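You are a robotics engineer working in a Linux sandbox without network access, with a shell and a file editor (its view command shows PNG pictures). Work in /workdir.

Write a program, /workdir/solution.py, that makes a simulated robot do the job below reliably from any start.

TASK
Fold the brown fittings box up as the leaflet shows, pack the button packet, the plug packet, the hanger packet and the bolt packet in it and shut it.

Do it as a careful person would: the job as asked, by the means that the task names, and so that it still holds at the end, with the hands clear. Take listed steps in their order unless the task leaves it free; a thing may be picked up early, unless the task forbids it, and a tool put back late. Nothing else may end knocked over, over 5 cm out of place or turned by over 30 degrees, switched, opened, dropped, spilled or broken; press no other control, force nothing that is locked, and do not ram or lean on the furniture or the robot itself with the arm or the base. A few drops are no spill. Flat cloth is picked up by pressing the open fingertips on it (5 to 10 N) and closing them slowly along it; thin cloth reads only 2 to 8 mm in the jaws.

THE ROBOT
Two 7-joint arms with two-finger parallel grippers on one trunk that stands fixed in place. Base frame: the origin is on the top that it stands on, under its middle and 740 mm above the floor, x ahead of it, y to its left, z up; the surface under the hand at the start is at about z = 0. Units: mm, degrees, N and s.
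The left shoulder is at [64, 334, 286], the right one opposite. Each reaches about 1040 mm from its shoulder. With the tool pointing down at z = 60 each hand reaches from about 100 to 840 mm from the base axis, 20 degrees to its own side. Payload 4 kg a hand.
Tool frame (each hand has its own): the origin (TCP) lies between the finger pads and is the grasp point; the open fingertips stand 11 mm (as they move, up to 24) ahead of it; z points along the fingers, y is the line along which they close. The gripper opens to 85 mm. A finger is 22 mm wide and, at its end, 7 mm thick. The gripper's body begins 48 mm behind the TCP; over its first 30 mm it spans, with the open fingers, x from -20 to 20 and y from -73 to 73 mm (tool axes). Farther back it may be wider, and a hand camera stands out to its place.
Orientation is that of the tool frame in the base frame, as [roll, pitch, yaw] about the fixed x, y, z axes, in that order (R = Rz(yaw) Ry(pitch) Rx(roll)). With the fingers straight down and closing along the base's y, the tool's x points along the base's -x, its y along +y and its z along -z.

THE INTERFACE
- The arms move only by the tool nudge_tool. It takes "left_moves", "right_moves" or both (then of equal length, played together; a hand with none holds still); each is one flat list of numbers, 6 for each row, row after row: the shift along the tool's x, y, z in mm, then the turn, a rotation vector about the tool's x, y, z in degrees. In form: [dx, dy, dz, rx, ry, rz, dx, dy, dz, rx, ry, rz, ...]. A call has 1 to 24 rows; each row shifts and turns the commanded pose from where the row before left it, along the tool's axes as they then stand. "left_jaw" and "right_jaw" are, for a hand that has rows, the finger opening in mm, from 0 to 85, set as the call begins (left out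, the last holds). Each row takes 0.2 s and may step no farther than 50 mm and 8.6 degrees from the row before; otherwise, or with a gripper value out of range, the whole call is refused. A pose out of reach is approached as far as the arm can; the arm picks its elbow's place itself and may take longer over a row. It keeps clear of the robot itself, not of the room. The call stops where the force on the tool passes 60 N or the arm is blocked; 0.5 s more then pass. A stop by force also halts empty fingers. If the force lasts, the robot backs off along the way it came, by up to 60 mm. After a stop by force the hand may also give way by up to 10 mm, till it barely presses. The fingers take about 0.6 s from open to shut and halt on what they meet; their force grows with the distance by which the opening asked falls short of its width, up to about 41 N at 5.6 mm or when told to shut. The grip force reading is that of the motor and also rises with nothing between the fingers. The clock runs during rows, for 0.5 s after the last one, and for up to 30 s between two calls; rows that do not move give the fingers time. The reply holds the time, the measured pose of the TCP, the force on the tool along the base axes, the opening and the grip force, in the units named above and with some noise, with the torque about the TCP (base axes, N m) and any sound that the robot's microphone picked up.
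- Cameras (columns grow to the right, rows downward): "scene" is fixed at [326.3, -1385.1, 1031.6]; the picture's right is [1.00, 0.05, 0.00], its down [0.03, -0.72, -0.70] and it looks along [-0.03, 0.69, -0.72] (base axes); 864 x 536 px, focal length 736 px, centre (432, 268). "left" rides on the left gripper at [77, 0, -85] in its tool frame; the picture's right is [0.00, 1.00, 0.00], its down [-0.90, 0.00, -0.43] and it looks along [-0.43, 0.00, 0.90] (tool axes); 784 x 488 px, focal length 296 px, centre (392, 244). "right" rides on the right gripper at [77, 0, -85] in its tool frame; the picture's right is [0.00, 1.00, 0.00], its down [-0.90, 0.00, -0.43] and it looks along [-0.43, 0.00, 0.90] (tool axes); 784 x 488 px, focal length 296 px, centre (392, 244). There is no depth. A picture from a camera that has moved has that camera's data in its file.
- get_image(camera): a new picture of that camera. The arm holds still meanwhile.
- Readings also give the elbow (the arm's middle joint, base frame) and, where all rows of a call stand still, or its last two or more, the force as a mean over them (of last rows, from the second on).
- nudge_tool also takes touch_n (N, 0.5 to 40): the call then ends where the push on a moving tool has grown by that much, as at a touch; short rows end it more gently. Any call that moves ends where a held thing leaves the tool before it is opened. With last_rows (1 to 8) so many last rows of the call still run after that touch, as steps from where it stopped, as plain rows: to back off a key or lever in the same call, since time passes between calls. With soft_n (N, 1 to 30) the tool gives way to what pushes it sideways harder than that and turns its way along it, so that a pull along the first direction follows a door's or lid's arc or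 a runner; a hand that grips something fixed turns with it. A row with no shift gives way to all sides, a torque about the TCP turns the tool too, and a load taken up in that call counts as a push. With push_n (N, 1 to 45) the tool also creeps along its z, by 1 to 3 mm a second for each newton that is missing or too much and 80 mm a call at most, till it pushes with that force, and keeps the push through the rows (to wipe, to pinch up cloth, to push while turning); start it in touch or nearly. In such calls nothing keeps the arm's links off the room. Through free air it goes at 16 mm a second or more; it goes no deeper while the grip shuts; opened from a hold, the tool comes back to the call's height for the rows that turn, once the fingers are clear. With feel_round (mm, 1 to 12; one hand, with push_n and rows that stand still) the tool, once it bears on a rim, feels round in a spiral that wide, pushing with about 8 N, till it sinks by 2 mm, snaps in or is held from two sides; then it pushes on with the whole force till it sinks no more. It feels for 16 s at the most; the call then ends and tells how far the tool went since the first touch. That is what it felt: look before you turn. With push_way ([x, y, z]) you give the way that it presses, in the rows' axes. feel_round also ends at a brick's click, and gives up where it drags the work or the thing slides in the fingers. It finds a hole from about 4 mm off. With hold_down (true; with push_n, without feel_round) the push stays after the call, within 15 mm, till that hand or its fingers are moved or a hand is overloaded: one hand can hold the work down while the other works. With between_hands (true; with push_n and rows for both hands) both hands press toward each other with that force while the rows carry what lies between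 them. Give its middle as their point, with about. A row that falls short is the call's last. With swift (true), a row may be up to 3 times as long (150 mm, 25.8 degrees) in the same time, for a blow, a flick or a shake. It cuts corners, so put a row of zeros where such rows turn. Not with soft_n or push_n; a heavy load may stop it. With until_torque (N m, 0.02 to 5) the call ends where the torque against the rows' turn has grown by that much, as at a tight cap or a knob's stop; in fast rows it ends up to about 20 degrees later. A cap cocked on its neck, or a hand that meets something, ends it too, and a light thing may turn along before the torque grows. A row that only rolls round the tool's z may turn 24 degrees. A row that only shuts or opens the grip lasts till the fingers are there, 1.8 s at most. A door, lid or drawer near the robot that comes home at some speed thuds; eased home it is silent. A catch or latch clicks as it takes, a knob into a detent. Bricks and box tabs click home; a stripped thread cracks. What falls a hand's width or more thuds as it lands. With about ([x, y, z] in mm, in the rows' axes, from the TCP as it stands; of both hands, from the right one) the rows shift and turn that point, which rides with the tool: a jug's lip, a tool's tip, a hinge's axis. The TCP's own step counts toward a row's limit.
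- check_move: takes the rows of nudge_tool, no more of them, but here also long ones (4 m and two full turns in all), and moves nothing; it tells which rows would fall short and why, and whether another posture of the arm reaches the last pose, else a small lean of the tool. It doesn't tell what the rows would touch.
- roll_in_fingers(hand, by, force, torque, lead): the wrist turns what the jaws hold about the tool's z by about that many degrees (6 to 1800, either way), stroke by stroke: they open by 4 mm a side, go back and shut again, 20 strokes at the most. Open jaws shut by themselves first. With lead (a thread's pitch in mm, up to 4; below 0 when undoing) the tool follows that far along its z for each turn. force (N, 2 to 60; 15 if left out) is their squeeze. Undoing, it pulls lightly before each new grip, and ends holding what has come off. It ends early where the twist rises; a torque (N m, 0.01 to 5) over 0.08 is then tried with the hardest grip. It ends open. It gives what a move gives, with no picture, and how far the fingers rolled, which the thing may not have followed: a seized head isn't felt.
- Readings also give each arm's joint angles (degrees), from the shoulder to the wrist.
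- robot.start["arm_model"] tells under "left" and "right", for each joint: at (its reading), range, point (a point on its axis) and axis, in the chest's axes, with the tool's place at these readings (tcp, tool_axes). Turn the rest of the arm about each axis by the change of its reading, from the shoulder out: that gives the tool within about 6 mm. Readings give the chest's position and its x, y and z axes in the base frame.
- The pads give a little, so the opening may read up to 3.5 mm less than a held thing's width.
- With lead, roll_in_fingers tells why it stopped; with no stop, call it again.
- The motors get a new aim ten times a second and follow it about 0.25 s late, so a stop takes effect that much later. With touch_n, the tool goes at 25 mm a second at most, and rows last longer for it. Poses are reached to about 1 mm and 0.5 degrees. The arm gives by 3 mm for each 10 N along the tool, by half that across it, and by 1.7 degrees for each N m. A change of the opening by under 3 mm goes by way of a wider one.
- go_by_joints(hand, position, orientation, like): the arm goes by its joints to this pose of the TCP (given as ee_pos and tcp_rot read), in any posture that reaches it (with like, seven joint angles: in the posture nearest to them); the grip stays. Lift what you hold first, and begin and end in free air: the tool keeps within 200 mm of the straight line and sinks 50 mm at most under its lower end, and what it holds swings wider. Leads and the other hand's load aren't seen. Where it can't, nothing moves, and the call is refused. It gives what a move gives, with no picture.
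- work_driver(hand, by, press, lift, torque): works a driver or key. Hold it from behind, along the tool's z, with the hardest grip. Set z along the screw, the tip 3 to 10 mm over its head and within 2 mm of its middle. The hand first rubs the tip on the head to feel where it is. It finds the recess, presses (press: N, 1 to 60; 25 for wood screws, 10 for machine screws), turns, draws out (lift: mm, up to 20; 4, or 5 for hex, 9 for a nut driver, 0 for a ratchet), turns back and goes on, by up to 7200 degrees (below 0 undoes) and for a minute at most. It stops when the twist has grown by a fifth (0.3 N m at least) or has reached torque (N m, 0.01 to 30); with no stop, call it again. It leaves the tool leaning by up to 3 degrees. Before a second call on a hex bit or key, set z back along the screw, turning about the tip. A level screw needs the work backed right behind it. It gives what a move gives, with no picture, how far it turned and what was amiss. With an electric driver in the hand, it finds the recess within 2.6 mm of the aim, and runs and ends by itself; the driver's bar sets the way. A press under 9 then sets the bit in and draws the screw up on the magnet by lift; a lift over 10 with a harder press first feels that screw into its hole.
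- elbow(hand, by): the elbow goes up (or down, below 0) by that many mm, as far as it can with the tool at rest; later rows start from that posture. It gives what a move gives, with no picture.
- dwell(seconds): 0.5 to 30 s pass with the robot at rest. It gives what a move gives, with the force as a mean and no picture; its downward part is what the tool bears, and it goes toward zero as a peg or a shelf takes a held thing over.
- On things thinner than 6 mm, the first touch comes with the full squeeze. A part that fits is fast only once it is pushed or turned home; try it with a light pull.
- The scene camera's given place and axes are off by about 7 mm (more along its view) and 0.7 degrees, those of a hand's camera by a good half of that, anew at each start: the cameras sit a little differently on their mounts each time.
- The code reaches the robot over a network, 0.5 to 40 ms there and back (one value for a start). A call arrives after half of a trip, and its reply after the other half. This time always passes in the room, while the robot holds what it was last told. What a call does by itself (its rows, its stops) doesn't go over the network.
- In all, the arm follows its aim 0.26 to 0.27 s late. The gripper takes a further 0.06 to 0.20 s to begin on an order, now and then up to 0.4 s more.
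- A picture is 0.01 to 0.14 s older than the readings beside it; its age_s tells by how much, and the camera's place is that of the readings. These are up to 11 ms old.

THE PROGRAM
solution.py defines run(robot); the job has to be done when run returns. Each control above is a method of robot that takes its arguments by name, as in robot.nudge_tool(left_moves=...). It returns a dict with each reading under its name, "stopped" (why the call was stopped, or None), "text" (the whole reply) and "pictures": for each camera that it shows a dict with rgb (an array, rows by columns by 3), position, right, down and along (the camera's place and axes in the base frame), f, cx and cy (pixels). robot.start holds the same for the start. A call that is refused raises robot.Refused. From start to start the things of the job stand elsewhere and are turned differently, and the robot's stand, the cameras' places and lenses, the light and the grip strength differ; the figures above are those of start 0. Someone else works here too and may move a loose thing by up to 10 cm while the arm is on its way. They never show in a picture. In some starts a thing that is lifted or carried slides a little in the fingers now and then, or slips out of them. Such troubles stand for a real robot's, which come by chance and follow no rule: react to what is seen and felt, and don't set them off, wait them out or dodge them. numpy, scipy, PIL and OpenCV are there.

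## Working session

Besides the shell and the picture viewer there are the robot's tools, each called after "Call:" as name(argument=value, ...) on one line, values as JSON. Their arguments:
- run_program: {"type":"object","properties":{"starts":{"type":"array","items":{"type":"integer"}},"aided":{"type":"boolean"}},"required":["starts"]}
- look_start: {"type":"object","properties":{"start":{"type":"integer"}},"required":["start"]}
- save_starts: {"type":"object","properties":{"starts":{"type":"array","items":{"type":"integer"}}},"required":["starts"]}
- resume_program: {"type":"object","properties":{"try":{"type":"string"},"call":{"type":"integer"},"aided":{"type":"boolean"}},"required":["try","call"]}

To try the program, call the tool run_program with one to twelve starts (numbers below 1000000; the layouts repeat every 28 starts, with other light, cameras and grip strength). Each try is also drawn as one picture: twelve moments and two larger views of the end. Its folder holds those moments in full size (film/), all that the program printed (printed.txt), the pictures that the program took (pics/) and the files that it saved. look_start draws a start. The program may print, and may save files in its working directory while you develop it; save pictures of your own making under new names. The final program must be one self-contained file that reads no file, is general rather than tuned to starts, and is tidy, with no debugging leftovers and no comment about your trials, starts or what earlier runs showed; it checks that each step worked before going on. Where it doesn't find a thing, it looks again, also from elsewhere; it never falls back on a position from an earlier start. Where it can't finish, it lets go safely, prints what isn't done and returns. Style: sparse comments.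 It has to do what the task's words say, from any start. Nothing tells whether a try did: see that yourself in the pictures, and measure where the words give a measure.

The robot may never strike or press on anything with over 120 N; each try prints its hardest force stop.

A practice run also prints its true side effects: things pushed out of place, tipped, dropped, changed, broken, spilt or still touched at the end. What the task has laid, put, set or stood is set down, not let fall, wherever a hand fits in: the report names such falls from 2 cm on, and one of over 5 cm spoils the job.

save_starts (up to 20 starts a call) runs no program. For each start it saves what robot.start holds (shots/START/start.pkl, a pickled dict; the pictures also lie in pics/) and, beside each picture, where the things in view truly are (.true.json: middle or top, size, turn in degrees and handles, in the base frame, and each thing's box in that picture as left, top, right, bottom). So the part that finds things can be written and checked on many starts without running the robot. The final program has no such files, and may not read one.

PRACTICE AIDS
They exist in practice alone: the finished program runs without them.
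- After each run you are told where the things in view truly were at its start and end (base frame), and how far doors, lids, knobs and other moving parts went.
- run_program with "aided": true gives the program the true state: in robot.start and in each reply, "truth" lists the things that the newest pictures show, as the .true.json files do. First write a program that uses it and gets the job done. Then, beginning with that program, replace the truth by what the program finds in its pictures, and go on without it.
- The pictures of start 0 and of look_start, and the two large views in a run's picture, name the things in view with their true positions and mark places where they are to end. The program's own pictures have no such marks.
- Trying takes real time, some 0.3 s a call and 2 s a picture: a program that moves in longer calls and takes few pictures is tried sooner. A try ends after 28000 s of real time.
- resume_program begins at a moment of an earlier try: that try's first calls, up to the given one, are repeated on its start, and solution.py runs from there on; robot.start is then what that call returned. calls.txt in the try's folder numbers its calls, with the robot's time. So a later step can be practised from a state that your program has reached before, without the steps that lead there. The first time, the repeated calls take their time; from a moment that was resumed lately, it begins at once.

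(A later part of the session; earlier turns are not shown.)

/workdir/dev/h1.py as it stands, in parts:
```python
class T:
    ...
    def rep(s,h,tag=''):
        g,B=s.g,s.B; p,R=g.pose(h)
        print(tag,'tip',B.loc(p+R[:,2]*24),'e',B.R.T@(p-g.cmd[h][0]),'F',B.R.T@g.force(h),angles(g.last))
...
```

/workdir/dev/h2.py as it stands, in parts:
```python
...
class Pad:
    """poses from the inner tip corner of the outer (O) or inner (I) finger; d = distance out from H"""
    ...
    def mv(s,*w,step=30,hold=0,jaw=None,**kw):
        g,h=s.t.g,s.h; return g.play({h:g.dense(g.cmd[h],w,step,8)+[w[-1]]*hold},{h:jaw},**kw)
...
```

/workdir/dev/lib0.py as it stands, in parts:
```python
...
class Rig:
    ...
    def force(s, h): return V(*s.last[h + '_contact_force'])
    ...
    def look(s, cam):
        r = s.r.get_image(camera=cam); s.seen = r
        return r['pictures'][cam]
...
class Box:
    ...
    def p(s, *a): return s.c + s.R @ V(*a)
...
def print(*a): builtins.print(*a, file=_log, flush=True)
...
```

```bash
cd /workdir && ls && cat dev/lib0.py
```

```text
crop
dev
film
last
pics
runs
shots
solution.py
start0
summ.py
import numpy as np, cv2, pickle, json
from scipy.spatial.transform import Rotation as Rot, Slerp
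np.set_printoptions(precision=1, suppress=True, linewidth=200)
def V(*a): return np.array(a, float)
def unit(v):
    v = np.asarray(v, float); return v / np.linalg.norm(v)
def rot(axis, deg): return Rot.from_rotvec(unit(axis) * np.radians(deg)).as_matrix()
def frame(z, y=None, x=None):
    z = unit(z)
    if y is None: y = np.cross(z, x)
    y = unit(np.asarray(y, float) - z * np.dot(y, z))
    return np.column_stack([np.cross(y, z), y, z])
class Rig:
    def __init__(s, robot):
        s.r = robot; s.last = robot.start; s.cmd = {}
        for h in ('left', 'right'): s.cmd[h] = s.pose(h)
    def pose(s, h):
        return V(*s.last[h + '_ee_pos']), Rot.from_euler('xyz', s.last[h + '_tcp_rot'], degrees=True).as_matrix()
    def force(s, h): return V(*s.last[h + '_contact_force'])
    def dense(s, start, way, step, turn):
        out = []; p0, R0 = start
        for p, R in way:
            rv = Rot.from_matrix(R0.T @ R).as_rotvec()
            n = max(1, int(np.ceil(max(np.linalg.norm(p - p0) / step, np.degrees(np.linalg.norm(rv)) / turn))))
            out += [(p0 + (p - p0) * k / n, R0 @ Rot.from_rotvec(rv * k / n).as_matrix()) for k in range(1, n + 1)]
            p0, R0 = p, R
        return out
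    def rows(s, start, poses):
        out = []; p0, R0 = start; done=[start]
        for p, R in poses:
            d = np.round(R0.T @ (p - p0),1); r = np.round(Rot.from_matrix(R0.T @ R).as_rotvec(degrees=True),1)
            out += list(d) + list(r); p0, R0 = p0+R0@d, R0@Rot.from_rotvec(r,degrees=True).as_matrix(); done.append((p0,R0))
        return [float(v) for v in out], done
    def play(s, paths, jaws={}, **kw):
        n = max(len(v) for v in paths.values())
        paths = {h: v + [v[-1]] * (n - len(v)) for h, v in paths.items()}
        for i in range(0, n, 24):
            a = dict(kw); done={}
            for h, v in paths.items():
                a[h + '_moves'], done[h] = s.rows(s.cmd[h], v[i:i + 24])
                if i == 0 and jaws.get(h) is not None: a[h + '_jaw'] = float(jaws[h])
            s.last = s.r.nudge_tool(**a)
            for k,v in s.last.items():
                if not any(w in k for w in ('left_','right_','chest','truth','pictures','text','stopped','time','joints allow')): print('  NOTE',k,':',v)
            for h in paths: s.cmd[h] = done[h][-1]
            if s.last['stopped'] or 'push_n' in kw or 'soft_n' in kw:
                for h in paths: s.cmd[h] = (s.pose(h)[0], s.cmd[h][1])
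            if s.last['stopped']:
                print('STOP', s.last['stopped']); return s.last['stopped']
    def go(s, h, p, R=None, jaw=None, step=40, turn=8, **kw):
        R = s.cmd[h][1] if R is None else R
        return s.play({h: s.dense(s.cmd[h], [(V(*p), R)], step, turn)}, {h: jaw}, **kw)
    def look(s, cam):
        r = s.r.get_image(camera=cam); s.seen = r
        return r['pictures'][cam]
    def show(s, h, tag=''):
        p, R = s.pose(h)
        print(tag, h, 't', s.last['time'], 'p', p, 'err', p - s.cmd[h][0], 'rerr', Rot.from_matrix(R @ s.cmd[h][1].T).as_rotvec(degrees=True), 'F', s.force(h), 'w', s.last[h + '_gripper_width'], 'q', V(*s.last[h + '_joint angles']))
def things(r): return {t['name'].replace('brown fittings box','').strip() or 'box': t for t in (r['truth']['things'] if isinstance(r['truth'],dict) else r['truth'])}
def angles(r):
    T = things(r)
    b = T.get('box')
    return ' '.join(f"{''.join(w[0] for w in n.split())}={t['now']:.0f}" for n, t in sorted(T.items()) if "now" in t and abs(t["now"])>0.9) + (" box %.0f %.0f %.0f %.0f %.0f"%(*b["centre"],b["yaw"],b["tilt"]) if b else "")
class Box:
    def __init__(s, c, yaw): s.c = V(c[0], c[1], 0); s.R = rot([0,0,1], yaw)
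    def p(s, *a): return s.c + s.R @ V(*a)
    def d(s, *a): return s.R @ V(*a)
    def loc(s, p): return s.R.T @ (p - s.c)
_log = open('log.txt','w')
import builtins
def print(*a): builtins.print(*a, file=_log, flush=True)
def truebox(r):
    T = things(r); b = T['box']; yaw = b['yaw']
    ys = []
    for n, sg in (('front wall', 180), ('back wall', 0), ('left side', 90), ('right side', -90)):
        if n in T: ys.append((np.degrees(np.arctan2(T[n]['axis'][1], T[n]['axis'][0])) - sg - yaw + 180) % 360 - 180)
    return Box(b['centre'], yaw + (np.mean(ys) / 2 if ys else 0))
def Rz(a): c,s=np.cos(a),np.sin(a); return np.array([[c,-s,0],[s,c,0],[0,0,1.]])
def Ry(a): c,s=np.cos(a),np.sin(a); return np.array([[c,0,s],[0,1.,0],[-s,0,c]])
def ik(h,P,R,psi=0,flip=False):
    sg=1 if h=='left' else -1; S=V(60,330*sg,285.8); W=P-R[:,2]*309.5; d=W-S; D=np.linalg.norm(d); u=d/D
    L1,L2=420.8,314.3; a=(L1*L1-L2*L2+D*D)/(2*D); r=np.sqrt(max(L1*L1-a*a,0)); e1=unit(V(0,0,1)-u*u[2])
    E=S+u*a+r*(np.cos(np.radians(psi))*e1+np.sin(np.radians(psi))*np.cross(u,e1)); a1=(E-S)/L1; f=unit(W-E)
    t1=np.arctan2(a1[1],a1[0]); q2=np.arccos(a1[2]); A=Rz(t1)@Ry(q2); g=A.T@f; t3=np.arctan2(g[1],g[0]); q4=np.arccos(g[2])
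    M=(A@Rz(t3)@Ry(q4)).T@R@np.diag([-1,-1,1.]); k=-1 if flip else 1
    t5=np.arctan2(k*M[1,2],k*M[0,2]); q6=k*np.arccos(M[2,2]); t7=np.arctan2(k*M[2,1],-k*M[2,0])
    return np.degrees([-sg*t1,q2,sg*t3,q4,sg*t5,q6,sg*t7])
```

```bash
cd /workdir && cat dev/h1.py dev/h2.py dev/t1.py; cat last film crop; ls runs 2>/dev/null
```

```text
class T:
    def __init__(s,robot):
        s.g=Rig(robot); s.g.look('scene'); s.B=truebox(s.g.seen); s.robot=robot
    def rep(s,h,tag=''):
        g,B=s.g,s.B; p,R=g.pose(h)
        print(tag,'tip',B.loc(p+R[:,2]*24),'e',B.R.T@(p-g.cmd[h][0]),'F',B.R.T@g.force(h),angles(g.last))
    def P(s,h,p,R=None):
        R=s.g.cmd[h][1] if R is None else R
        return (s.B.p(*p)-R[:,2]*24,R)
    def mv(s,h,*ps,R=None,step=30,hold=0,jaw=None,turn=8,**kw):
        g=s.g; w=[s.P(h,p,R) for p in ps]
        return g.play({h:g.dense(g.cmd[h],w,step,turn)+[w[-1]]*hold},{h:jaw},**kw)
    def F(s,z,x): return frame(s.B.d(*z),x=s.B.d(*x))
    def hold(s,h,x,y,R,n=30,z=0,top=80):
        s.mv(h,(x,y,top),R=R,jaw=0); s.mv(h,(x,y,z+10)); s.mv(h,(x,y,z),step=2,touch_n=3)
        s.g.play({h:[s.g.cmd[h]]*5},push_n=n,push_way=list(R.T@V(0,0,-1)),hold_down=True); s.rep(h,'hold')
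    def tip(s,h):
        p,R=s.g.pose(h); return s.B.loc(p+R[:,2]*24)
    def jump(s,h,p,R):
        P,R=s.P(h,p,R); sh=V(60,330 if h=='left' else -330,0); w=P-R[:,2]*309-sh
        q1=np.degrees(np.arctan2(w[1],w[0]))*(-1 if h=='left' else 1)
        s.g.last=s.robot.go_by_joints(hand=h,position=list(P),orientation=list(Rot.from_matrix(R).as_euler('xyz',degrees=True)),like=list(ik(h,P,R))); s.g.cmd[h]=(P,R); print('jump',h,ik(h,P,R),V(*s.g.last[h+'_joint angles']))
    def up(s,h,z=150):
        p=s.tip(h); s.mv(h,(p[0],p[1],z)); s.g.cmd[h]=(s.g.pose(h)[0],s.g.cmd[h][1])
    def wait(s,sec): s.g.last=s.robot.dwell(seconds=sec)
    def lift(s,h,R,H,out,L,half,n,rise):
        H=V(*H); out=V(*out); at=lambda d,z:H+out*(d+half)+V(0,0,z)
        s.jump(h,at(L+7,130),R); s.mv(h,at(L+7,8),jaw=0); s.mv(h,at(L+7,-5),step=2,touch_n=2); z0=s.tip(h)[2]
        s.mv(h,at(L-6,z0),step=1.5,touch_n=6); s.rep(h,'edge'); L1=(s.tip(h)-H)@out-half
        way=list(R.T@s.B.d(*-out))
        s.mv(h,at(L1-n/5,z0),hold=4,push_n=n,push_way=way); s.rep(h,'press')
        p0=s.B.loc(s.g.cmd[h][0]+R[:,2]*24)
        s.mv(h,*[p0+V(0,0,z)-out*(L-np.sqrt(L*L-z*z)) for z in np.linspace(0,rise,12)[1:]],push_n=n,push_way=way); s.rep(h,'lifted')
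        s.mv(h,at(L+7,rise*.6),at(L+9,rise*.4),step=5); s.g.cmd[h]=(s.g.pose(h)[0],s.g.cmd[h][1]); s.rep(h,'rel')
        return at
    def fold(s,h,R,H,out,L,end,half=11,n=15,dwell=15,r=None):
        at=s.lift(h,R,H,out,L,half,n,L*.55); r=r or L*.7
        c=lambda a:np.cos(np.radians(a)); sn=lambda a:np.sin(np.radians(a))
        s.mv(h,at(L+6,1),at(L-2,1),step=5)
        s.mv(h,*[at(L*c(a)-3,L*sn(a)-7-(a-8)*.1) for a in (15,22,30,38,46)],step=5); s.rep(h,'2nd')
        pts=[at(r*c(a)+1.5*sn(a),1.5+r*sn(a)-1.5*c(a)) for a in np.linspace(90,end,6)]
        s.mv(h,*pts,step=5,hold=3); s.rep(h,'end'); s.wait(dwell)
        s.mv(h,*pts[::-1],at(25,r),step=6); s.rep(h,'rel')
    def ear(s,h,sx,sy,end=150,lean=22,dirn=35,flip=1):
        d=V(sx*np.cos(np.radians(dirn)),sy*np.sin(np.radians(dirn)),0)
        R=s.F(-d*np.tan(np.radians(lean))+V(0,0,-1),d*flip); Rb=s.B.R.T@R
        def pt(b):
            r=np.interp(b,[0,90],[47,38]); z=np.interp(b,[20,60,110],[12,20,36])
            b=np.radians(b); d=V(-sx*np.sin(b),sy*np.cos(b),0); n=V(sx*np.cos(b),sy*np.sin(b),0)
            return V(sx*(86.5+z*.2),sy*78.2,z)+d*r+n*(1.5+11*abs(n@Rb[:,0])+7*abs(n@Rb[:,1]))
        s.jump(h,pt(-22)+V(0,0,120),R)
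        s.mv(h,pt(-22)-Rb[:,2]*70,pt(-22))
        for a,b in ((-15,25),(35,55),(65,85)):
            s.mv(h,*[pt(b) for b in range(a,b+1,10)]); s.rep(h,b)
        s.mv(h,*[pt(b) for b in np.linspace(95,end,6)],hold=3); s.rep(h,'ear'); s.wait(15)
        s.mv(h,*[pt(b) for b in np.linspace(end,110,4)],pt(90)+V(0,0,14),pt(70)+V(0,0,26),pt(70)+V(0,0,70)); s.rep(h,'rel'); s.up(h,130)
def tipz(w): return 11+np.sqrt(57.5**2-(w/2-5.7)**2)-44
cs=lambda a:np.cos(np.radians(a)); sn=lambda a:np.sin(np.radians(a))
Z=V(0,0,1)
class Pad:
    """poses from the inner tip corner of the outer (O) or inner (I) finger; d = distance out from H"""
    def __init__(s,t,h,H,out,skew=0,flip=None):
        s.t,s.h,s.H,s.out,s.skew=t,h,V(*H),V(*out),skew
        q=[]
        for s.flip in (1,-1): q.append(abs(ik(h,*s.O(50,0))[6]))
        s.flip=flip or (1 if q[0]<q[1] else -1)
    def O(s,d,z,w=40,a=8,k=1,x=0):
        B=s.t.B; Q=rot(s.out,s.skew); ez=Q@(-s.out*sn(a)-Z*cs(a)); ey=Q@(-s.out*cs(a)+Z*sn(a))
        R=B.R@frame(ez,y=ey*s.flip); return (B.p(*(s.H+s.out*d+np.cross(Z,s.out)*x+Z*(z+11*abs(sn(s.skew)))+ey*k*w/2-ez*tipz(w))),R)
    def I(s,d,z,w=50,a=8): return s.O(d,z,w,a,-1)
    def mv(s,*w,step=30,hold=0,jaw=None,**kw):
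        g,h=s.t.g,s.h; return g.play({h:g.dense(g.cmd[h],w,step,8)+[w[-1]]*hold},{h:jaw},**kw)
    def jump(s,P):
        t,h=s.t,s.h; t.g.last=t.robot.go_by_joints(hand=h,position=list(P[0]),orientation=list(Rot.from_matrix(P[1]).as_euler('xyz',degrees=True)),like=list(ik(h,*P))); t.g.cmd[h]=P; print('jump',h,V(*t.g.last[h+'_joint angles']))
    def fold(s,L,end,r,c=8,dwell=0,w=40,top=50):
        t,h,g=s.t,s.h,s.t.g; O=lambda d,z:s.O(d,z,w)
        s.jump(O(L+8,110)); s.mv(O(L+8,6),jaw=w); s.mv(O(L+8,-8),step=3,touch_n=2); z0=(g.pose(h)[0]-O(L+8,0)[0])[2]
        s.mv(O(L,z0-.5),O(L-c*.6,z0-.5),O(L-c,z0-.5),*[O((L-c)*cs(a),z0+(L-c/2)*sn(a)) for a in [0,3]+list(np.linspace(8,top,7))]); t.rep(h,'lift')
        s.mv(O(L-6,L*.6),O(L+6,L*.35),O(L+6,4),step=14); t.rep(h,'rel')
        s.mv(*[O((L-3)*cs(a),L*sn(a)-13) for a in (20,30,40,50)],*[O(r*cs(a)+1.5*sn(a),1.5+r*sn(a)-1.5*cs(a)) for a in np.linspace(70,end,6)],step=12,hold=1); t.rep(h,'2nd')
        if dwell: t.wait(dwell)
        s.mv(*[O(r*cs(a)+1.5*sn(a),1.5+r*sn(a)-1.5*cs(a)) for a in np.linspace(end,60,5)],O(r*.6,90)); t.rep(h,'done')
def ear(s,h,sx,sy,end=112,lean=18,dirn=20,dwell=0):
    d=V(sx*cs(dirn),sy*sn(dirn),0)
    R=min((s.F(-d*np.tan(np.radians(lean))-Z,d*f) for f in (1,-1)),key=lambda R:abs(ik(h,s.B.p(sx*80,sy*100,30),R)[6])); Rb=s.B.R.T@R
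    def pt(b):
        r=np.interp(b,[0,90],[47,38]); z=np.interp(b,[20,60,110],[12,20,36])
        d=V(-sx*sn(b),sy*cs(b),0); n=V(sx*cs(b),sy*sn(b),0)
        return V(sx*(86.5+z*.2),sy*78.2,z)+d*r+n*(1.5+11*abs(n@Rb[:,0])+7*abs(n@Rb[:,1]))
    s.jump(h,pt(-22)+V(0,0,100),R)
    s.mv(h,pt(-22)-Rb[:,2]*60,pt(-22),*[pt(b) for b in np.linspace(-10,end,12)],jaw=0,hold=1); s.rep(h,'ear')
    if dwell: s.wait(dwell)
    s.mv(h,*[pt(b)+Z*z for b,z in zip(np.linspace(end,end*.5,4),(0,4,14,26))],pt(end*.5)+Z*60); s.rep(h,'rel')
    s.mv(h,(sx*125,sy*60,80),(sx*125,sy*55,35),(sx*97,sy*55,35),hold=1); s.rep(h,'push'); s.mv(h,(sx*120,sy*55,38),(sx*120,sy*55,100)); s.rep(h,'rel')
def front(t,h,pre=115):
    g=t.g; p=Pad(t,h,(0,0,0),(0,-1,0)); mv=p.mv
    O=lambda y,z,w=50,a=8:p.O(-y,z,w,a); I=lambda y,z,w=50,a=8:p.I(-y,z,w,a)
    p.jump(O(-200,110))
    mv(O(-200,6),jaw=50); mv(O(-200,-8),step=3,touch_n=2); z0=(g.pose(h)[0]-O(-200,0)[0])[2]
    mv(O(-192,z0-.5),O(-187,z0-.5),O(-184,z0-.5),*[O(-135-49*cs(a),z0+53*sn(a)) for a in (0,3,8,14,20,26,32,38,44,50,56)]); t.rep(h,'lift')
    mv(O(-185,35),O(-200,20),O(-200,5),*[O(-135-54*cs(a),57*sn(a)-14) for a in (20,30,40,50)],*[O(-137-42*cs(a),5+42*sn(a)) for a in np.linspace(70,pre,4)],step=14,hold=2); t.rep(h,'2nd')
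    mv(O(-141,45),O(-145,22,a=0),step=12)
    mv(O(-139,22,3,0),jaw=0,step=8,hold=2); t.rep(h,'pinch'); print(g.last['left_gripper_width'])
    arc=lambda aa:[O(-139+55*(1-cs(a)),20+52*sn(a),3,0) for a in aa]
    mv(*arc((10,20,32,44,56,68,78,88)),hold=8); t.rep(h,'raised')
    mv(*arc((75,62))); g.play({h:[g.cmd[h]]*2},{h:50})
    mv(I(-90,118,a=10),I(-140,118,a=15),I(-140,90,a=15)); t.rep(h,'free')
    return p
def front2(t,h):
    g=t.g; p=Pad(t,h,(0,0,0),(0,-1,0)); mv=p.mv
    O=lambda y,z,w=50,a=8:p.O(-y,z,w,a); I=lambda y,z,w=50,a=8:p.I(-y,z,w,a)
    for y,z in ((-95,92),(-62,88),(-50,80),(-50,72),(-50,65),(-50,58),(-48,52),(-46,45)):
        mv(I(y,z,44,a=15),step=8,jaw=44); t.rep(h,y)
    if g.force(h)[2]>15: g.look(h); return
    for w,z,a in ((44,22,10),(44,16,0),(35,12,0),(26,10,0),(18,10,0),(12,10,0),(0,10,0)):
        mv(O(-85,z,max(w,10),a),jaw=w,step=4,hold=2); t.rep(h,w); print(g.last['left_gripper_width'])
        if g.force(h)[2]>25: g.look(h); return
    mv(O(-85,10,10,0),jaw=40,hold=3); mv(O(-85,90,10,0)); t.rep(h,'free')
    g.look('scene'); g.look(h)
def run(robot):
    t=T(robot); g=t.g; B=t.B; h='left'
    ear(t,h,-1,-1,end=140,dwell=6); ear(t,h,1,-1,lean=13,dirn=-25,end=140,dwell=6)
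    front(t,h,pre=90); front2(t,h)
#!/bin/bash
cd /workdir/runs; d=$(ls -dt * | head -1); echo $d; cut -c1-${1:-200} $d/log.txt | grep -v '^STOP stopped in row.*as was asked'
#!/usr/bin/env python3
# film RUN x0 y0 x1 y1 idx...  -> pics/v.png
import sys,glob
from PIL import Image, ImageDraw
d=sorted(glob.glob('/workdir/runs/'+sys.argv[1]))[-1]; box=tuple(map(int,sys.argv[2:6])); fs=sorted(glob.glob(d+'/film/*.png'))
idx=list(map(int,sys.argv[6:])); w=box[2]-box[0]; h=box[3]-box[1]; n=min(3,len(idx)); k=min(2.0,1400/n/w); w=int(w*k); h=int(h*k)
W=Image.new('RGB',(w*n,h*((len(idx)+n-1)//n)))
for j,i in enumerate(idx):
    im=Image.open(fs[i]).crop(box).resize((w,h),Image.LANCZOS); ImageDraw.Draw(im).text((3,3),fs[i].split('/')[-1]); W.paste(im,(w*(j%n),h*(j//n)))
W.save('/workdir/pics/v.png')
#!/usr/bin/env python3
# crop  file:x0,y0,x1,y1 ...  -> pics/v.png (side by side, height 480)
import sys,glob
from PIL import Image
ims=[]
for a in sys.argv[1:]:
    f,_,b=a.partition(':'); im=Image.open(sorted(glob.glob('/workdir/runs/'+f))[-1]).convert('RGB')
    if b: im=im.crop(tuple(map(int,b.split(','))))
    H=440; ims.append(im.resize((im.width*H//im.height,H),Image.LANCZOS))
rows=[[]]
for im in ims:
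    if sum(i.width for i in rows[-1])+im.width>1450: rows.append([])
    rows[-1].append(im)
W=Image.new('RGB',(max(sum(i.width for i in r) for r in rows),H*len(rows)))
for j,r in enumerate(rows):
    x=0
    for im in r: W.paste(im,(x,j*H)); x+=im.width
W.save('/workdir/pics/v.png')
003_start0
004_start4
005_start1
005_start27
006_start27
007_start27
008_start27
009_start27
010_start27
011_start27
012_start27
013_start27
014_start27
015_start27
016_start27
017_start27
018_start27
019_start27
020_start27
021_start27
022_start27
023_start27
024_start27
025_start27
026_start27
027_start27
028_start27
029_start27
```

View /workdir/start0/pics/000_scene.png

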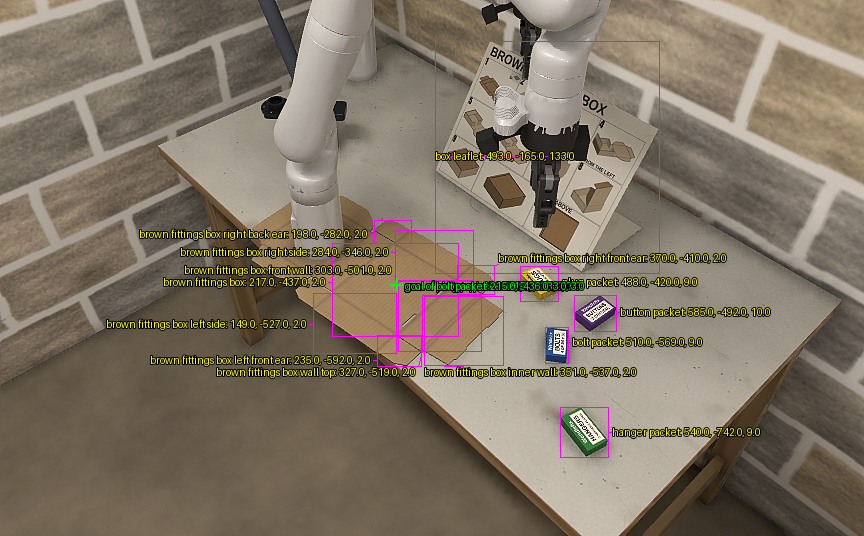

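```bash
cd /workdir && ./last 220; cat runs/029_start27/calls.txt | sed -n '75,130p' | cut -c1-150; ls runs/029_start27 runs/029_start27/pics; cat shots/27/pics/*scene*.true.json | head -c 6000
```

```text
029_start27
jump left [ 25.4  37.4   0.   90.1 -13.9  66.1 -38.2] [ 25.2  37.5  -0.3  89.9 -13.4  66.2 -38.5]
ear tip [-58.9 -58.3  36.3] e [ 0.5 -0.9  0.3] F [ 0.5 -0.5  0.2] lfe=136 ls=68 rs=77 box 300 -38 1 -180 0
rel tip [ -58.3 -104.6   84.8] e [-0.   0.1  1.6] F [ 0.4  0.1 -0.4] lfe=80 ls=67 rs=77 box 300 -38 1 -180 0
push tip [-104.9  -54.1   34.1] e [-7.3  0.8 -0.7] F [-13.1  -0.2  -2.7] lfe=80 ls=80 rs=77 box 300 -38 1 -180 0
rel tip [-118.3  -53.2  100. ] e [1.8 1.9 0.1] F [-1.  0. -1.] lfe=80 ls=76 rs=77 box 300 -38 1 -180 0
jump left [ 79.2  14.5   0.  130.1  19.7  40.3  60.2] [ 78.   14.4  -1.3 130.2  20.2  40.1  59.5]
ear tip [ 59.3 -56.9  35.6] e [ 0.4  0.9 -0.4] F [ 0.4 -0.2  1. ] lfe=80 ls=76 rfe=140 rs=74 box 300 -38 1 -180 0
rel tip [  57.5 -100.6   82.5] e [ 0.7  0.  -0.7] F [-0.3 -0.2  0.3] lfe=80 ls=76 rfe=82 rs=71 box 300 -38 1 -180 0
push tip [ 97.8 -54.6  34.7] e [ 0.7  0.3 -0.3] F [4.4 0.6 1.1] lfe=80 ls=76 rfe=82 rs=92 box 300 -38 1 -180 0
rel tip [121.1 -56.3 100.1] e [ 1.1 -1.4  0.1] F [0.9 0.3 0.2] lfe=80 ls=76 rfe=82 rs=78 box 300 -38 1 -180 0
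jump left [ 31.3  13.3   0.1 130.6 -12.8  32.7 -20.7]
lift tip [  -0.2 -141.2   46.6] e [-0.2 -3.7  1.6] F [-1.5 -6.2  5. ] iw=38 lfe=80 ls=75 rfe=82 rs=78 wt=21 box 300 -38 1 -180 0
2nd tip [  -0.4 -114.8   48.7] e [-0.4 -2.8  1. ] F [ 0.4 -3.4  1.2] fw=10 iw=59 lfe=80 ls=75 rfe=82 rs=78 wt=22 box 300 -38 1 -180 0
pinch tip [   1.5 -140.1   22.4] e [ 1.5 -2.6  0.1] F [-1.4 -3.3  1. ] fw=5 iw=67 lfe=80 ls=75 rfe=82 rs=78 wt=18 box 300 -39 1 -179 0
3.0
raised tip [  0.8 -85.8  74.7] e [ 0.8 -1.3  2.4] F [ 2.3 -3.8  6.7] fw=85 iw=2 lfe=88 ls=74 rfe=88 rs=76 wt=4 box 300 -39 1 -179 0
free tip [   1.  -163.8   82.7] e [ 1.  -0.4  1.9] F [-0.3 -1.   0.7] fw=42 iw=23 lfe=80 ls=74 rfe=82 rs=76 wt=8 box 300 -39 1 -179 0
-95 tip [   1.6 -115.4   85.2] e [1.6 0.4 0.7] F [-1.  -1.   0.7] fw=43 iw=23 lfe=80 ls=74 rfe=82 rs=76 wt=8 box 300 -39 1 -179 0
-62 tip [  0.1 -83.7  81.4] e [ 0.1 -0.9  0.9] F [ 0.3 -0.4  1.9] fw=59 iw=34 lfe=80 ls=74 rfe=82 rs=76 wt=11 box 300 -39 1 -179 0
-50 tip [  0.  -70.5  74.2] e [0.1 0.4 1.7] F [-0.4 -2.3  4.6] fw=67 iw=46 lfe=81 ls=73 rfe=82 rs=76 wt=14 box 300 -39 1 -179 0
-50 tip [ -0.4 -71.6  66.8] e [-0.3 -0.7  2.3] F [ 0.3 -2.3  5.8] fw=66 iw=63 lfe=81 ls=73 rfe=82 rs=76 wt=20 box 300 -39 1 -179 0
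-50 tip [ -0.2 -71.7  61.1] e [-0.2 -0.8  3.6] F [ 1.  -2.6  8.8] fw=69 iw=67 lfe=82 ls=72 rfe=83 rs=75 wt=22 box 300 -39 1 -179 0
-50 tip [ -0.3 -71.   58.7] e [-0.3 -0.1  8.2] F [ 3.4 -4.1 18.8] fw=69 iw=68 lfe=84 ls=72 rfe=83 rs=75 wt=23 box 300 -39 1 -179 0
-48 tip [ -2.1 -66.2  50.7] e [-2.   2.4  6.1] F [-0.2  0.8 12.4] fw=69 iw=74 lfe=83 ls=73 rfe=83 rs=75 wt=19 box 300 -39 1 -179 0
-46 tip [ -2.2 -64.4  43.1] e [-2.1  2.1  5.5] F [-0.3  2.4  9.5] fw=68 iw=75 lfe=82 ls=74 rfe=82 rs=75 wt=19 box 300 -38 1 -179 0
STOP stopped in row 6 (left hand): the held thing left the tool; the commanded pose is now the measured one
44 tip [ -1.8 -62.5  28. ] e [0. 0. 0.] F [ 0.1 -0.5  5.1] fw=67 iw=76 lfe=82 ls=74 rfe=82 rs=75 wt=19 box 300 -38 1 -179 0
52.2
44 tip [ -2.1 -59.4  21.3] e [-1.9  3.5  7.2] F [ 0.8  1.5 21.1] fw=76 iw=75 lfe=95 ls=74 rfe=94 rs=75 wt=19 box 300 -38 1 -179 0
53.7
35 tip [ -2.3 -64.5  21.1] e [-2.   2.9  9.8] F [ 2.2 -0.  26.5] fw=70 iw=77 lfe=88 ls=75 rfe=87 rs=75 wt=19 box 300 -38 1 -179 0
54.3
75 144.8 s go_by_joints
76 148.9 s nudge_tool
77 150.9 s nudge_tool
78 151.9 s nudge_tool
79 151.9 s get_image
80 153.8 s go_by_joints
81 158.0 s nudge_tool
82 164.5 s dwell
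83 166.2 s nudge_tool
84 168.1 s nudge_tool
85 169.4 s nudge_tool
86 175.4 s go_by_joints
87 179.3 s nudge_tool
88 185.8 s dwell
89 187.5 s nudge_tool
90 189.5 s nudge_tool
91 190.8 s nudge_tool
92 195.4 s go_by_joints
93 196.7 s nudge_tool
94 198.0 s nudge_tool
95 201.3 s nudge_tool
96 205.4 s nudge_tool
97 206.8 s nudge_tool
98 208.3 s nudge_tool
99 212.0 s nudge_tool
100 212.9 s nudge_tool
101 214.7 s nudge_tool
102 216.4 s nudge_tool
103 218.1 s nudge_tool
104 219.6 s nudge_tool
105 220.5 s nudge_tool
106 221.5 s nudge_tool
107 222.2 s nudge_tool
108 223.4 s nudge_tool
109 224.7 s nudge_tool
110 225.9 s nudge_tool
111 228.0 s nudge_tool
112 229.7 s nudge_tool
113 231.0 s nudge_tool
114 231.1 s get_image
runs/029_start27:
calls.txt
film
film.png
log.txt
pics
printed.txt
solution.py

runs/029_start27/pics:
102_scene.json
102_scene.png
143_left.json
143_left.png
{"time_s": 0.0, "things": [{"name": "brown fittings box", "centre": [234.0, 205.0, 2.0], "size": [173.0, 163.0, 3.0], "yaw": -170.0, "tilt": 0, "foot_top_z": [0.0, 3.0], "box": [299, 193, 426, 288]}, {"name": "button packet", "centre": [348.0, 463.0, 10.0], "size": [66.0, 40.0, 20.0], "yaw": 152.0, "tilt": 0, "foot_top_z": [0.0, 20.0], "box": [421, 330, 471, 373]}, {"name": "brown fittings box inside", "top": [235.0, 203.0, 3.0], "size": [146.0, 126.0], "yaw": -170.0}, {"name": "plug packet", "centre": [191.0, 644.0, 9.0], "size": [64.0, 42.0, 18.0], "yaw": -29.0, "tilt": 0, "foot_top_z": [0.0, 18.0], "box": [573, 320, 625, 361]}, {"name": "hanger packet", "centre": [385.0, 687.0, 9.0], "size": [70.0, 40.0, 18.0], "yaw": -126.0, "tilt": 0, "foot_top_z": [0.0, 18.0], "box": [541, 423, 591, 483]}, {"name": "bolt packet", "centre": [236.0, 515.0, 9.0], "size": [62.0, 36.0, 18.0], "yaw": -16.0, "tilt": 0, "foot_top_z":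 [0.0, 18.0], "box": [491, 299, 535, 339]}, {"name": "brown fittings box left lid wing", "centre": [372.0, 11.0, 2.0], "handles": [[390.0, 1.0, 2.0]], "moves": "turns", "axis": [0.17, -0.99, 0.0], "pivot": [351.0, 11.0, 2.0], "now": 0.0, "shut_open": [90.0, 0.0], "box": [201, 217, 272, 251]}, {"name": "brown fittings box left back ear", "centre": [364.0, 118.0, 2.0], "handles": [[357.0, 94.0, 2.0]], "moves": "turns", "axis": [-0.99, -0.17, 0.0], "pivot": [360.0, 147.0, 2.0], "now": 0.0, "shut_open": [90.0, 0.0], "box": [258, 245, 299, 276]}, {"name": "brown fittings box lid", "centre": [270.0, -3.0, 2.0], "moves": "turns", "axis": [-0.99, -0.17, 0.0], "pivot": [257.0, 72.0, 2.0], "now": 0.0, "shut_open": [90.0, 0.0], "box": [206, 163, 324, 243]}, {"name": "brown fittings box back wall", "centre": [253.0, 98.0, 2.0], "moves": "turns", "axis": [-0.99, -0.17, 0.0], "pivot": [248.0, 125.0, 2.0], "now": -0.0, "shut_open": [90.0, 0.0], "box": [273, 184, 349, 255]}, {"name": "brown fittings box left side", "centre": [346.0, 224.0, 2.0], "moves": "turns", "axis": [0.17, -0.99, 0.0], "pivot": [320.0, 220.0, 2.0], "now": -0.0, "shut_open": [90.0, 0.0], "box": [283, 255, 379, 311]}, {"name": "brown fittings box lid flap", "centre": [287.0, -100.0, 2.0], "handles": [[289.0, -115.0, 2.0]], "moves": "turns", "axis": [-0.99, -0.17, 0.0], "pivot": [283.0, -78.0, 2.0], "now": 0.0, "shut_open": [90.0, 0.0], "box": [193, 161, 257, 214]}, {"name": "brown fittings box right lid wing", "centre": [170.0, -24.0, 2.0], "handles": [[155.0, -39.0, 2.0]], "moves": "turns", "axis": [-0.17, 0.99, 0.0], "pivot": [189.0, -17.0, 2.0], "now": 0.0, "shut_open": [90.0, 0.0], "box": [262, 153, 323, 185]}, {"name": "brown fittings box right back ear", "centre": [141.0, 80.0, 2.0], "handles": [[149.0, 58.0, 2.0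]], "moves": "turns", "axis": [-0.99, -0.17, 0.0], "pivot": [136.0, 109.0, 2.0], "now": 0.0, "shut_open": [90.0, 0.0], "box": [325, 171, 364, 193]}, {"name": "brown fittings box left front ear", "centre": [328.0, 330.0, 2.0], "handles": [[313.0, 351.0, 2.0]], "moves": "turns", "axis": [0.99, 0.17, 0.0], "pivot": [333.0, 301.0, 2.0], "now": -0.0, "shut_open": [90.0, 0.0], "box": [364, 288, 410, 319]}, {"name": "brown fittings box right side", "centre": [123.0, 186.0, 2.0], "moves": "turns", "axis": [-0.17, 0.99, 0.0], "pivot": [149.0, 190.0, 2.0], "now": -0.0, "shut_open": [90.0, 0.0], "box": [351, 177, 437, 220]}]}
```

```bash
cd /workdir && cat >> dev/h2.py <<'EOF'
def front3(t,h,yo=-83.7):
    g=t.g; p=Pad(t,h,(0,0,0),(0,-1,0)); mv=p.mv
    O=lambda y,z,w=50,a=8:p.O(-y,z,w,a)
    mv(O(-200,60,55,30),O(-195,42,55,38),jaw=55); t.rep(h,'start')
    for y in (-140,-115,-100,-90,yo):
        mv(O(y,42,55,38),step=12); t.rep(h,y)
    for w,z,a in ((48,42,30),(44,42,20),(44,42,10),(40,40,3),(34,33,3),(26,27,3),(18,22,2),(12,20,0),(0,20,0)):
        mv(O(yo,z,max(w,9),a),jaw=w,step=4,turn=3,hold=1); t.rep(h,(w,z,a)); print(g.last[h+'_gripper_width'])
        if g.force(h)[2]>25: g.look(h); return
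    g.look(h)
    mv(O(yo-8,20,25,0),jaw=25,hold=2); t.rep(h,'open'); 
    g.look('scene'); g.look(h)
EOF
sed -i 's/def mv(s,\*w,step=30,hold=0,jaw=None,\*\*kw):/def mv(s,*w,step=30,hold=0,jaw=None,turn=8,**kw):/; s/g.dense(g.cmd\[h\],w,step,8)/g.dense(g.cmd[h],w,step,turn)/' dev/h2.py
cat > dev/t1.py <<'EOF'
def run(robot):
    t=T(robot); g=t.g; B=t.B; h='left'
    front3(t,h)
EOF
cat dev/lib0.py dev/h1.py dev/h2.py dev/t1.py > solution.py
```

```text
(no output)
```

Call:
resume_program(try="029_start27", call=102, aided=true)

```text
start 27: the program ran to its end; ended at 228 s after 11 calls; force stops 0; side effects: fittings box is still touched; fittings box front is still touched; fittings box inner is still touched; fittings box left side is still touched; picture: runs/030_start27/film.png
truly, at the start (base frame, mm): brown fittings box middle [234.0, 205.0, 2.0], turned -170.0 degrees; button packet middle [348.0, 463.0, 10.0], turned 152.0 degrees; brown fittings box inside top [235.0, 203.0, 3.0], turned -170.0 degrees; plug packet middle [191.0, 644.0, 9.0], turned -29.0 degrees; hanger packet middle [385.0, 687.0, 9.0], turned -126.0 degrees; bolt packet middle [236.0, 515.0, 9.0], turned -16.0 degrees; brown fittings box left lid wing middle [372.0, 11.0, 2.0], turned to 0.0 degrees (shut 90.0, open 0.0); brown fittings box left back ear middle [364.0, 118.0, 2.0], turned to 0.0 degrees (shut 90.0, open 0.0); brown fittings box lid middle [270.0, -3.0, 2.0], turned to 0.0 degrees (shut 90.0, open 0.0); brown fittings box back wall middle [253.0, 98.0, 2.0], turned to -0.0 degrees (shut 90.0, open 0.0); brown fittings box left side middle [346.0, 224.0, 2.0], turned to -0.0 degrees (shut 90.0, open 0.0); brown fittings box lid flap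 middle [287.0, -100.0, 2.0], turned to 0.0 degrees (shut 90.0, open 0.0); brown fittings box right lid wing middle [170.0, -24.0, 2.0], turned to 0.0 degrees (shut 90.0, open 0.0); brown fittings box right back ear middle [141.0, 80.0, 2.0], turned to 0.0 degrees (shut 90.0, open 0.0); brown fittings box left front ear middle [328.0, 330.0, 2.0], turned to -0.0 degrees (shut 90.0, open 0.0); brown fittings box right side middle [123.0, 186.0, 2.0], turned to -0.0 degrees (shut 90.0, open 0.0)
truly, at the end (base frame, mm): brown fittings box middle [300.0, -38.0, 1.0], turned -179.0 degrees; button packet middle [348.0, 463.0, 10.0], turned 152.0 degrees; brown fittings box inside top [300.0, -40.0, 3.0], turned -179.0 degrees; plug packet middle [191.0, 644.0, 9.0], turned -29.0 degrees; hanger packet middle [385.0, 687.0, 9.0], turned -126.0 degrees; bolt packet middle [236.0, 515.0, 9.0], turned -16.0 degrees; brown fittings box inner wall middle [300.0, 12.0, 61.0], turned to 74.6 degrees (shut 90.0, open 0.0); brown fittings box wall top middle [299.0, 39.0, 58.0], turned to 11.4 degrees (shut 90.0, open 0.0); brown fittings box front wall middle [299.0, 41.0, 28.0], turned to 93.4 degrees (shut 90.0, open 0.0); brown fittings box left side middle [392.0, -38.0, 27.0], turned to 77.4 degrees (shut 90.0, open 0.0); brown fittings box left front ear middle [364.0, 33.0, 34.0], turned to 105.3 degrees (shut 90.0, open 0.0); brown fittings box right front ear middle [235.0, 31.0, 34.0], turned to 105.5 degrees (shut 90.0, open 0.0); brown fittings box back wall middle [301.0, -147.0, 2.0], turned to 0.3 degrees (shut 90.0, open 0.0); brown fittings box left back ear middle [393.0, -145.0, 27.0], turned to 0.1 degrees (shut 90.0, open 0.0); brown fittings box right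 side middle [208.0, -39.0, 28.0], turned to 77.5 degrees (shut 90.0, open 0.0); brown fittings box right back ear middle [209.0, -147.0, 27.0], turned to -0.1 degrees (shut 90.0, open 0.0)
truly, parts that move: brown fittings box left lid wing turns from 90 (shut) to 0 (open) degrees: 0 at the start, 0 to 0 on the way, 0 at the end; brown fittings box left back ear turns from 90 (shut) to 0 (open) degrees: 0 at the start, 0 to 0.2 on the way, 0.1 at the end; brown fittings box lid turns from 90 (shut) to 0 (open) degrees: 0 at the start, 0 to 0 on the way, 0 at the end; brown fittings box back wall turns from 90 (shut) to 0 (open) degrees: -0 at the start, -0 to 0.3 on the way, 0.3 at the end; brown fittings box left side turns from 90 (shut) to 0 (open) degrees: -0 at the start, -0 to 79.7 on the way, 77.4 at the end; brown fittings box lid flap turns from 90 (shut) to 0 (open) degrees: 0 at the start, 0 to 0 on the way, 0 at the end; brown fittings box right lid wing turns from 90 (shut) to 0 (open) degrees: 0 at the start, 0 to 0 on the way, 0 at the end; brown fittings box right back ear turns from 90 (shut) to 0 (open) degrees: 0 at the start, -0.1 to 0 on the way, -0.1 at the end
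```

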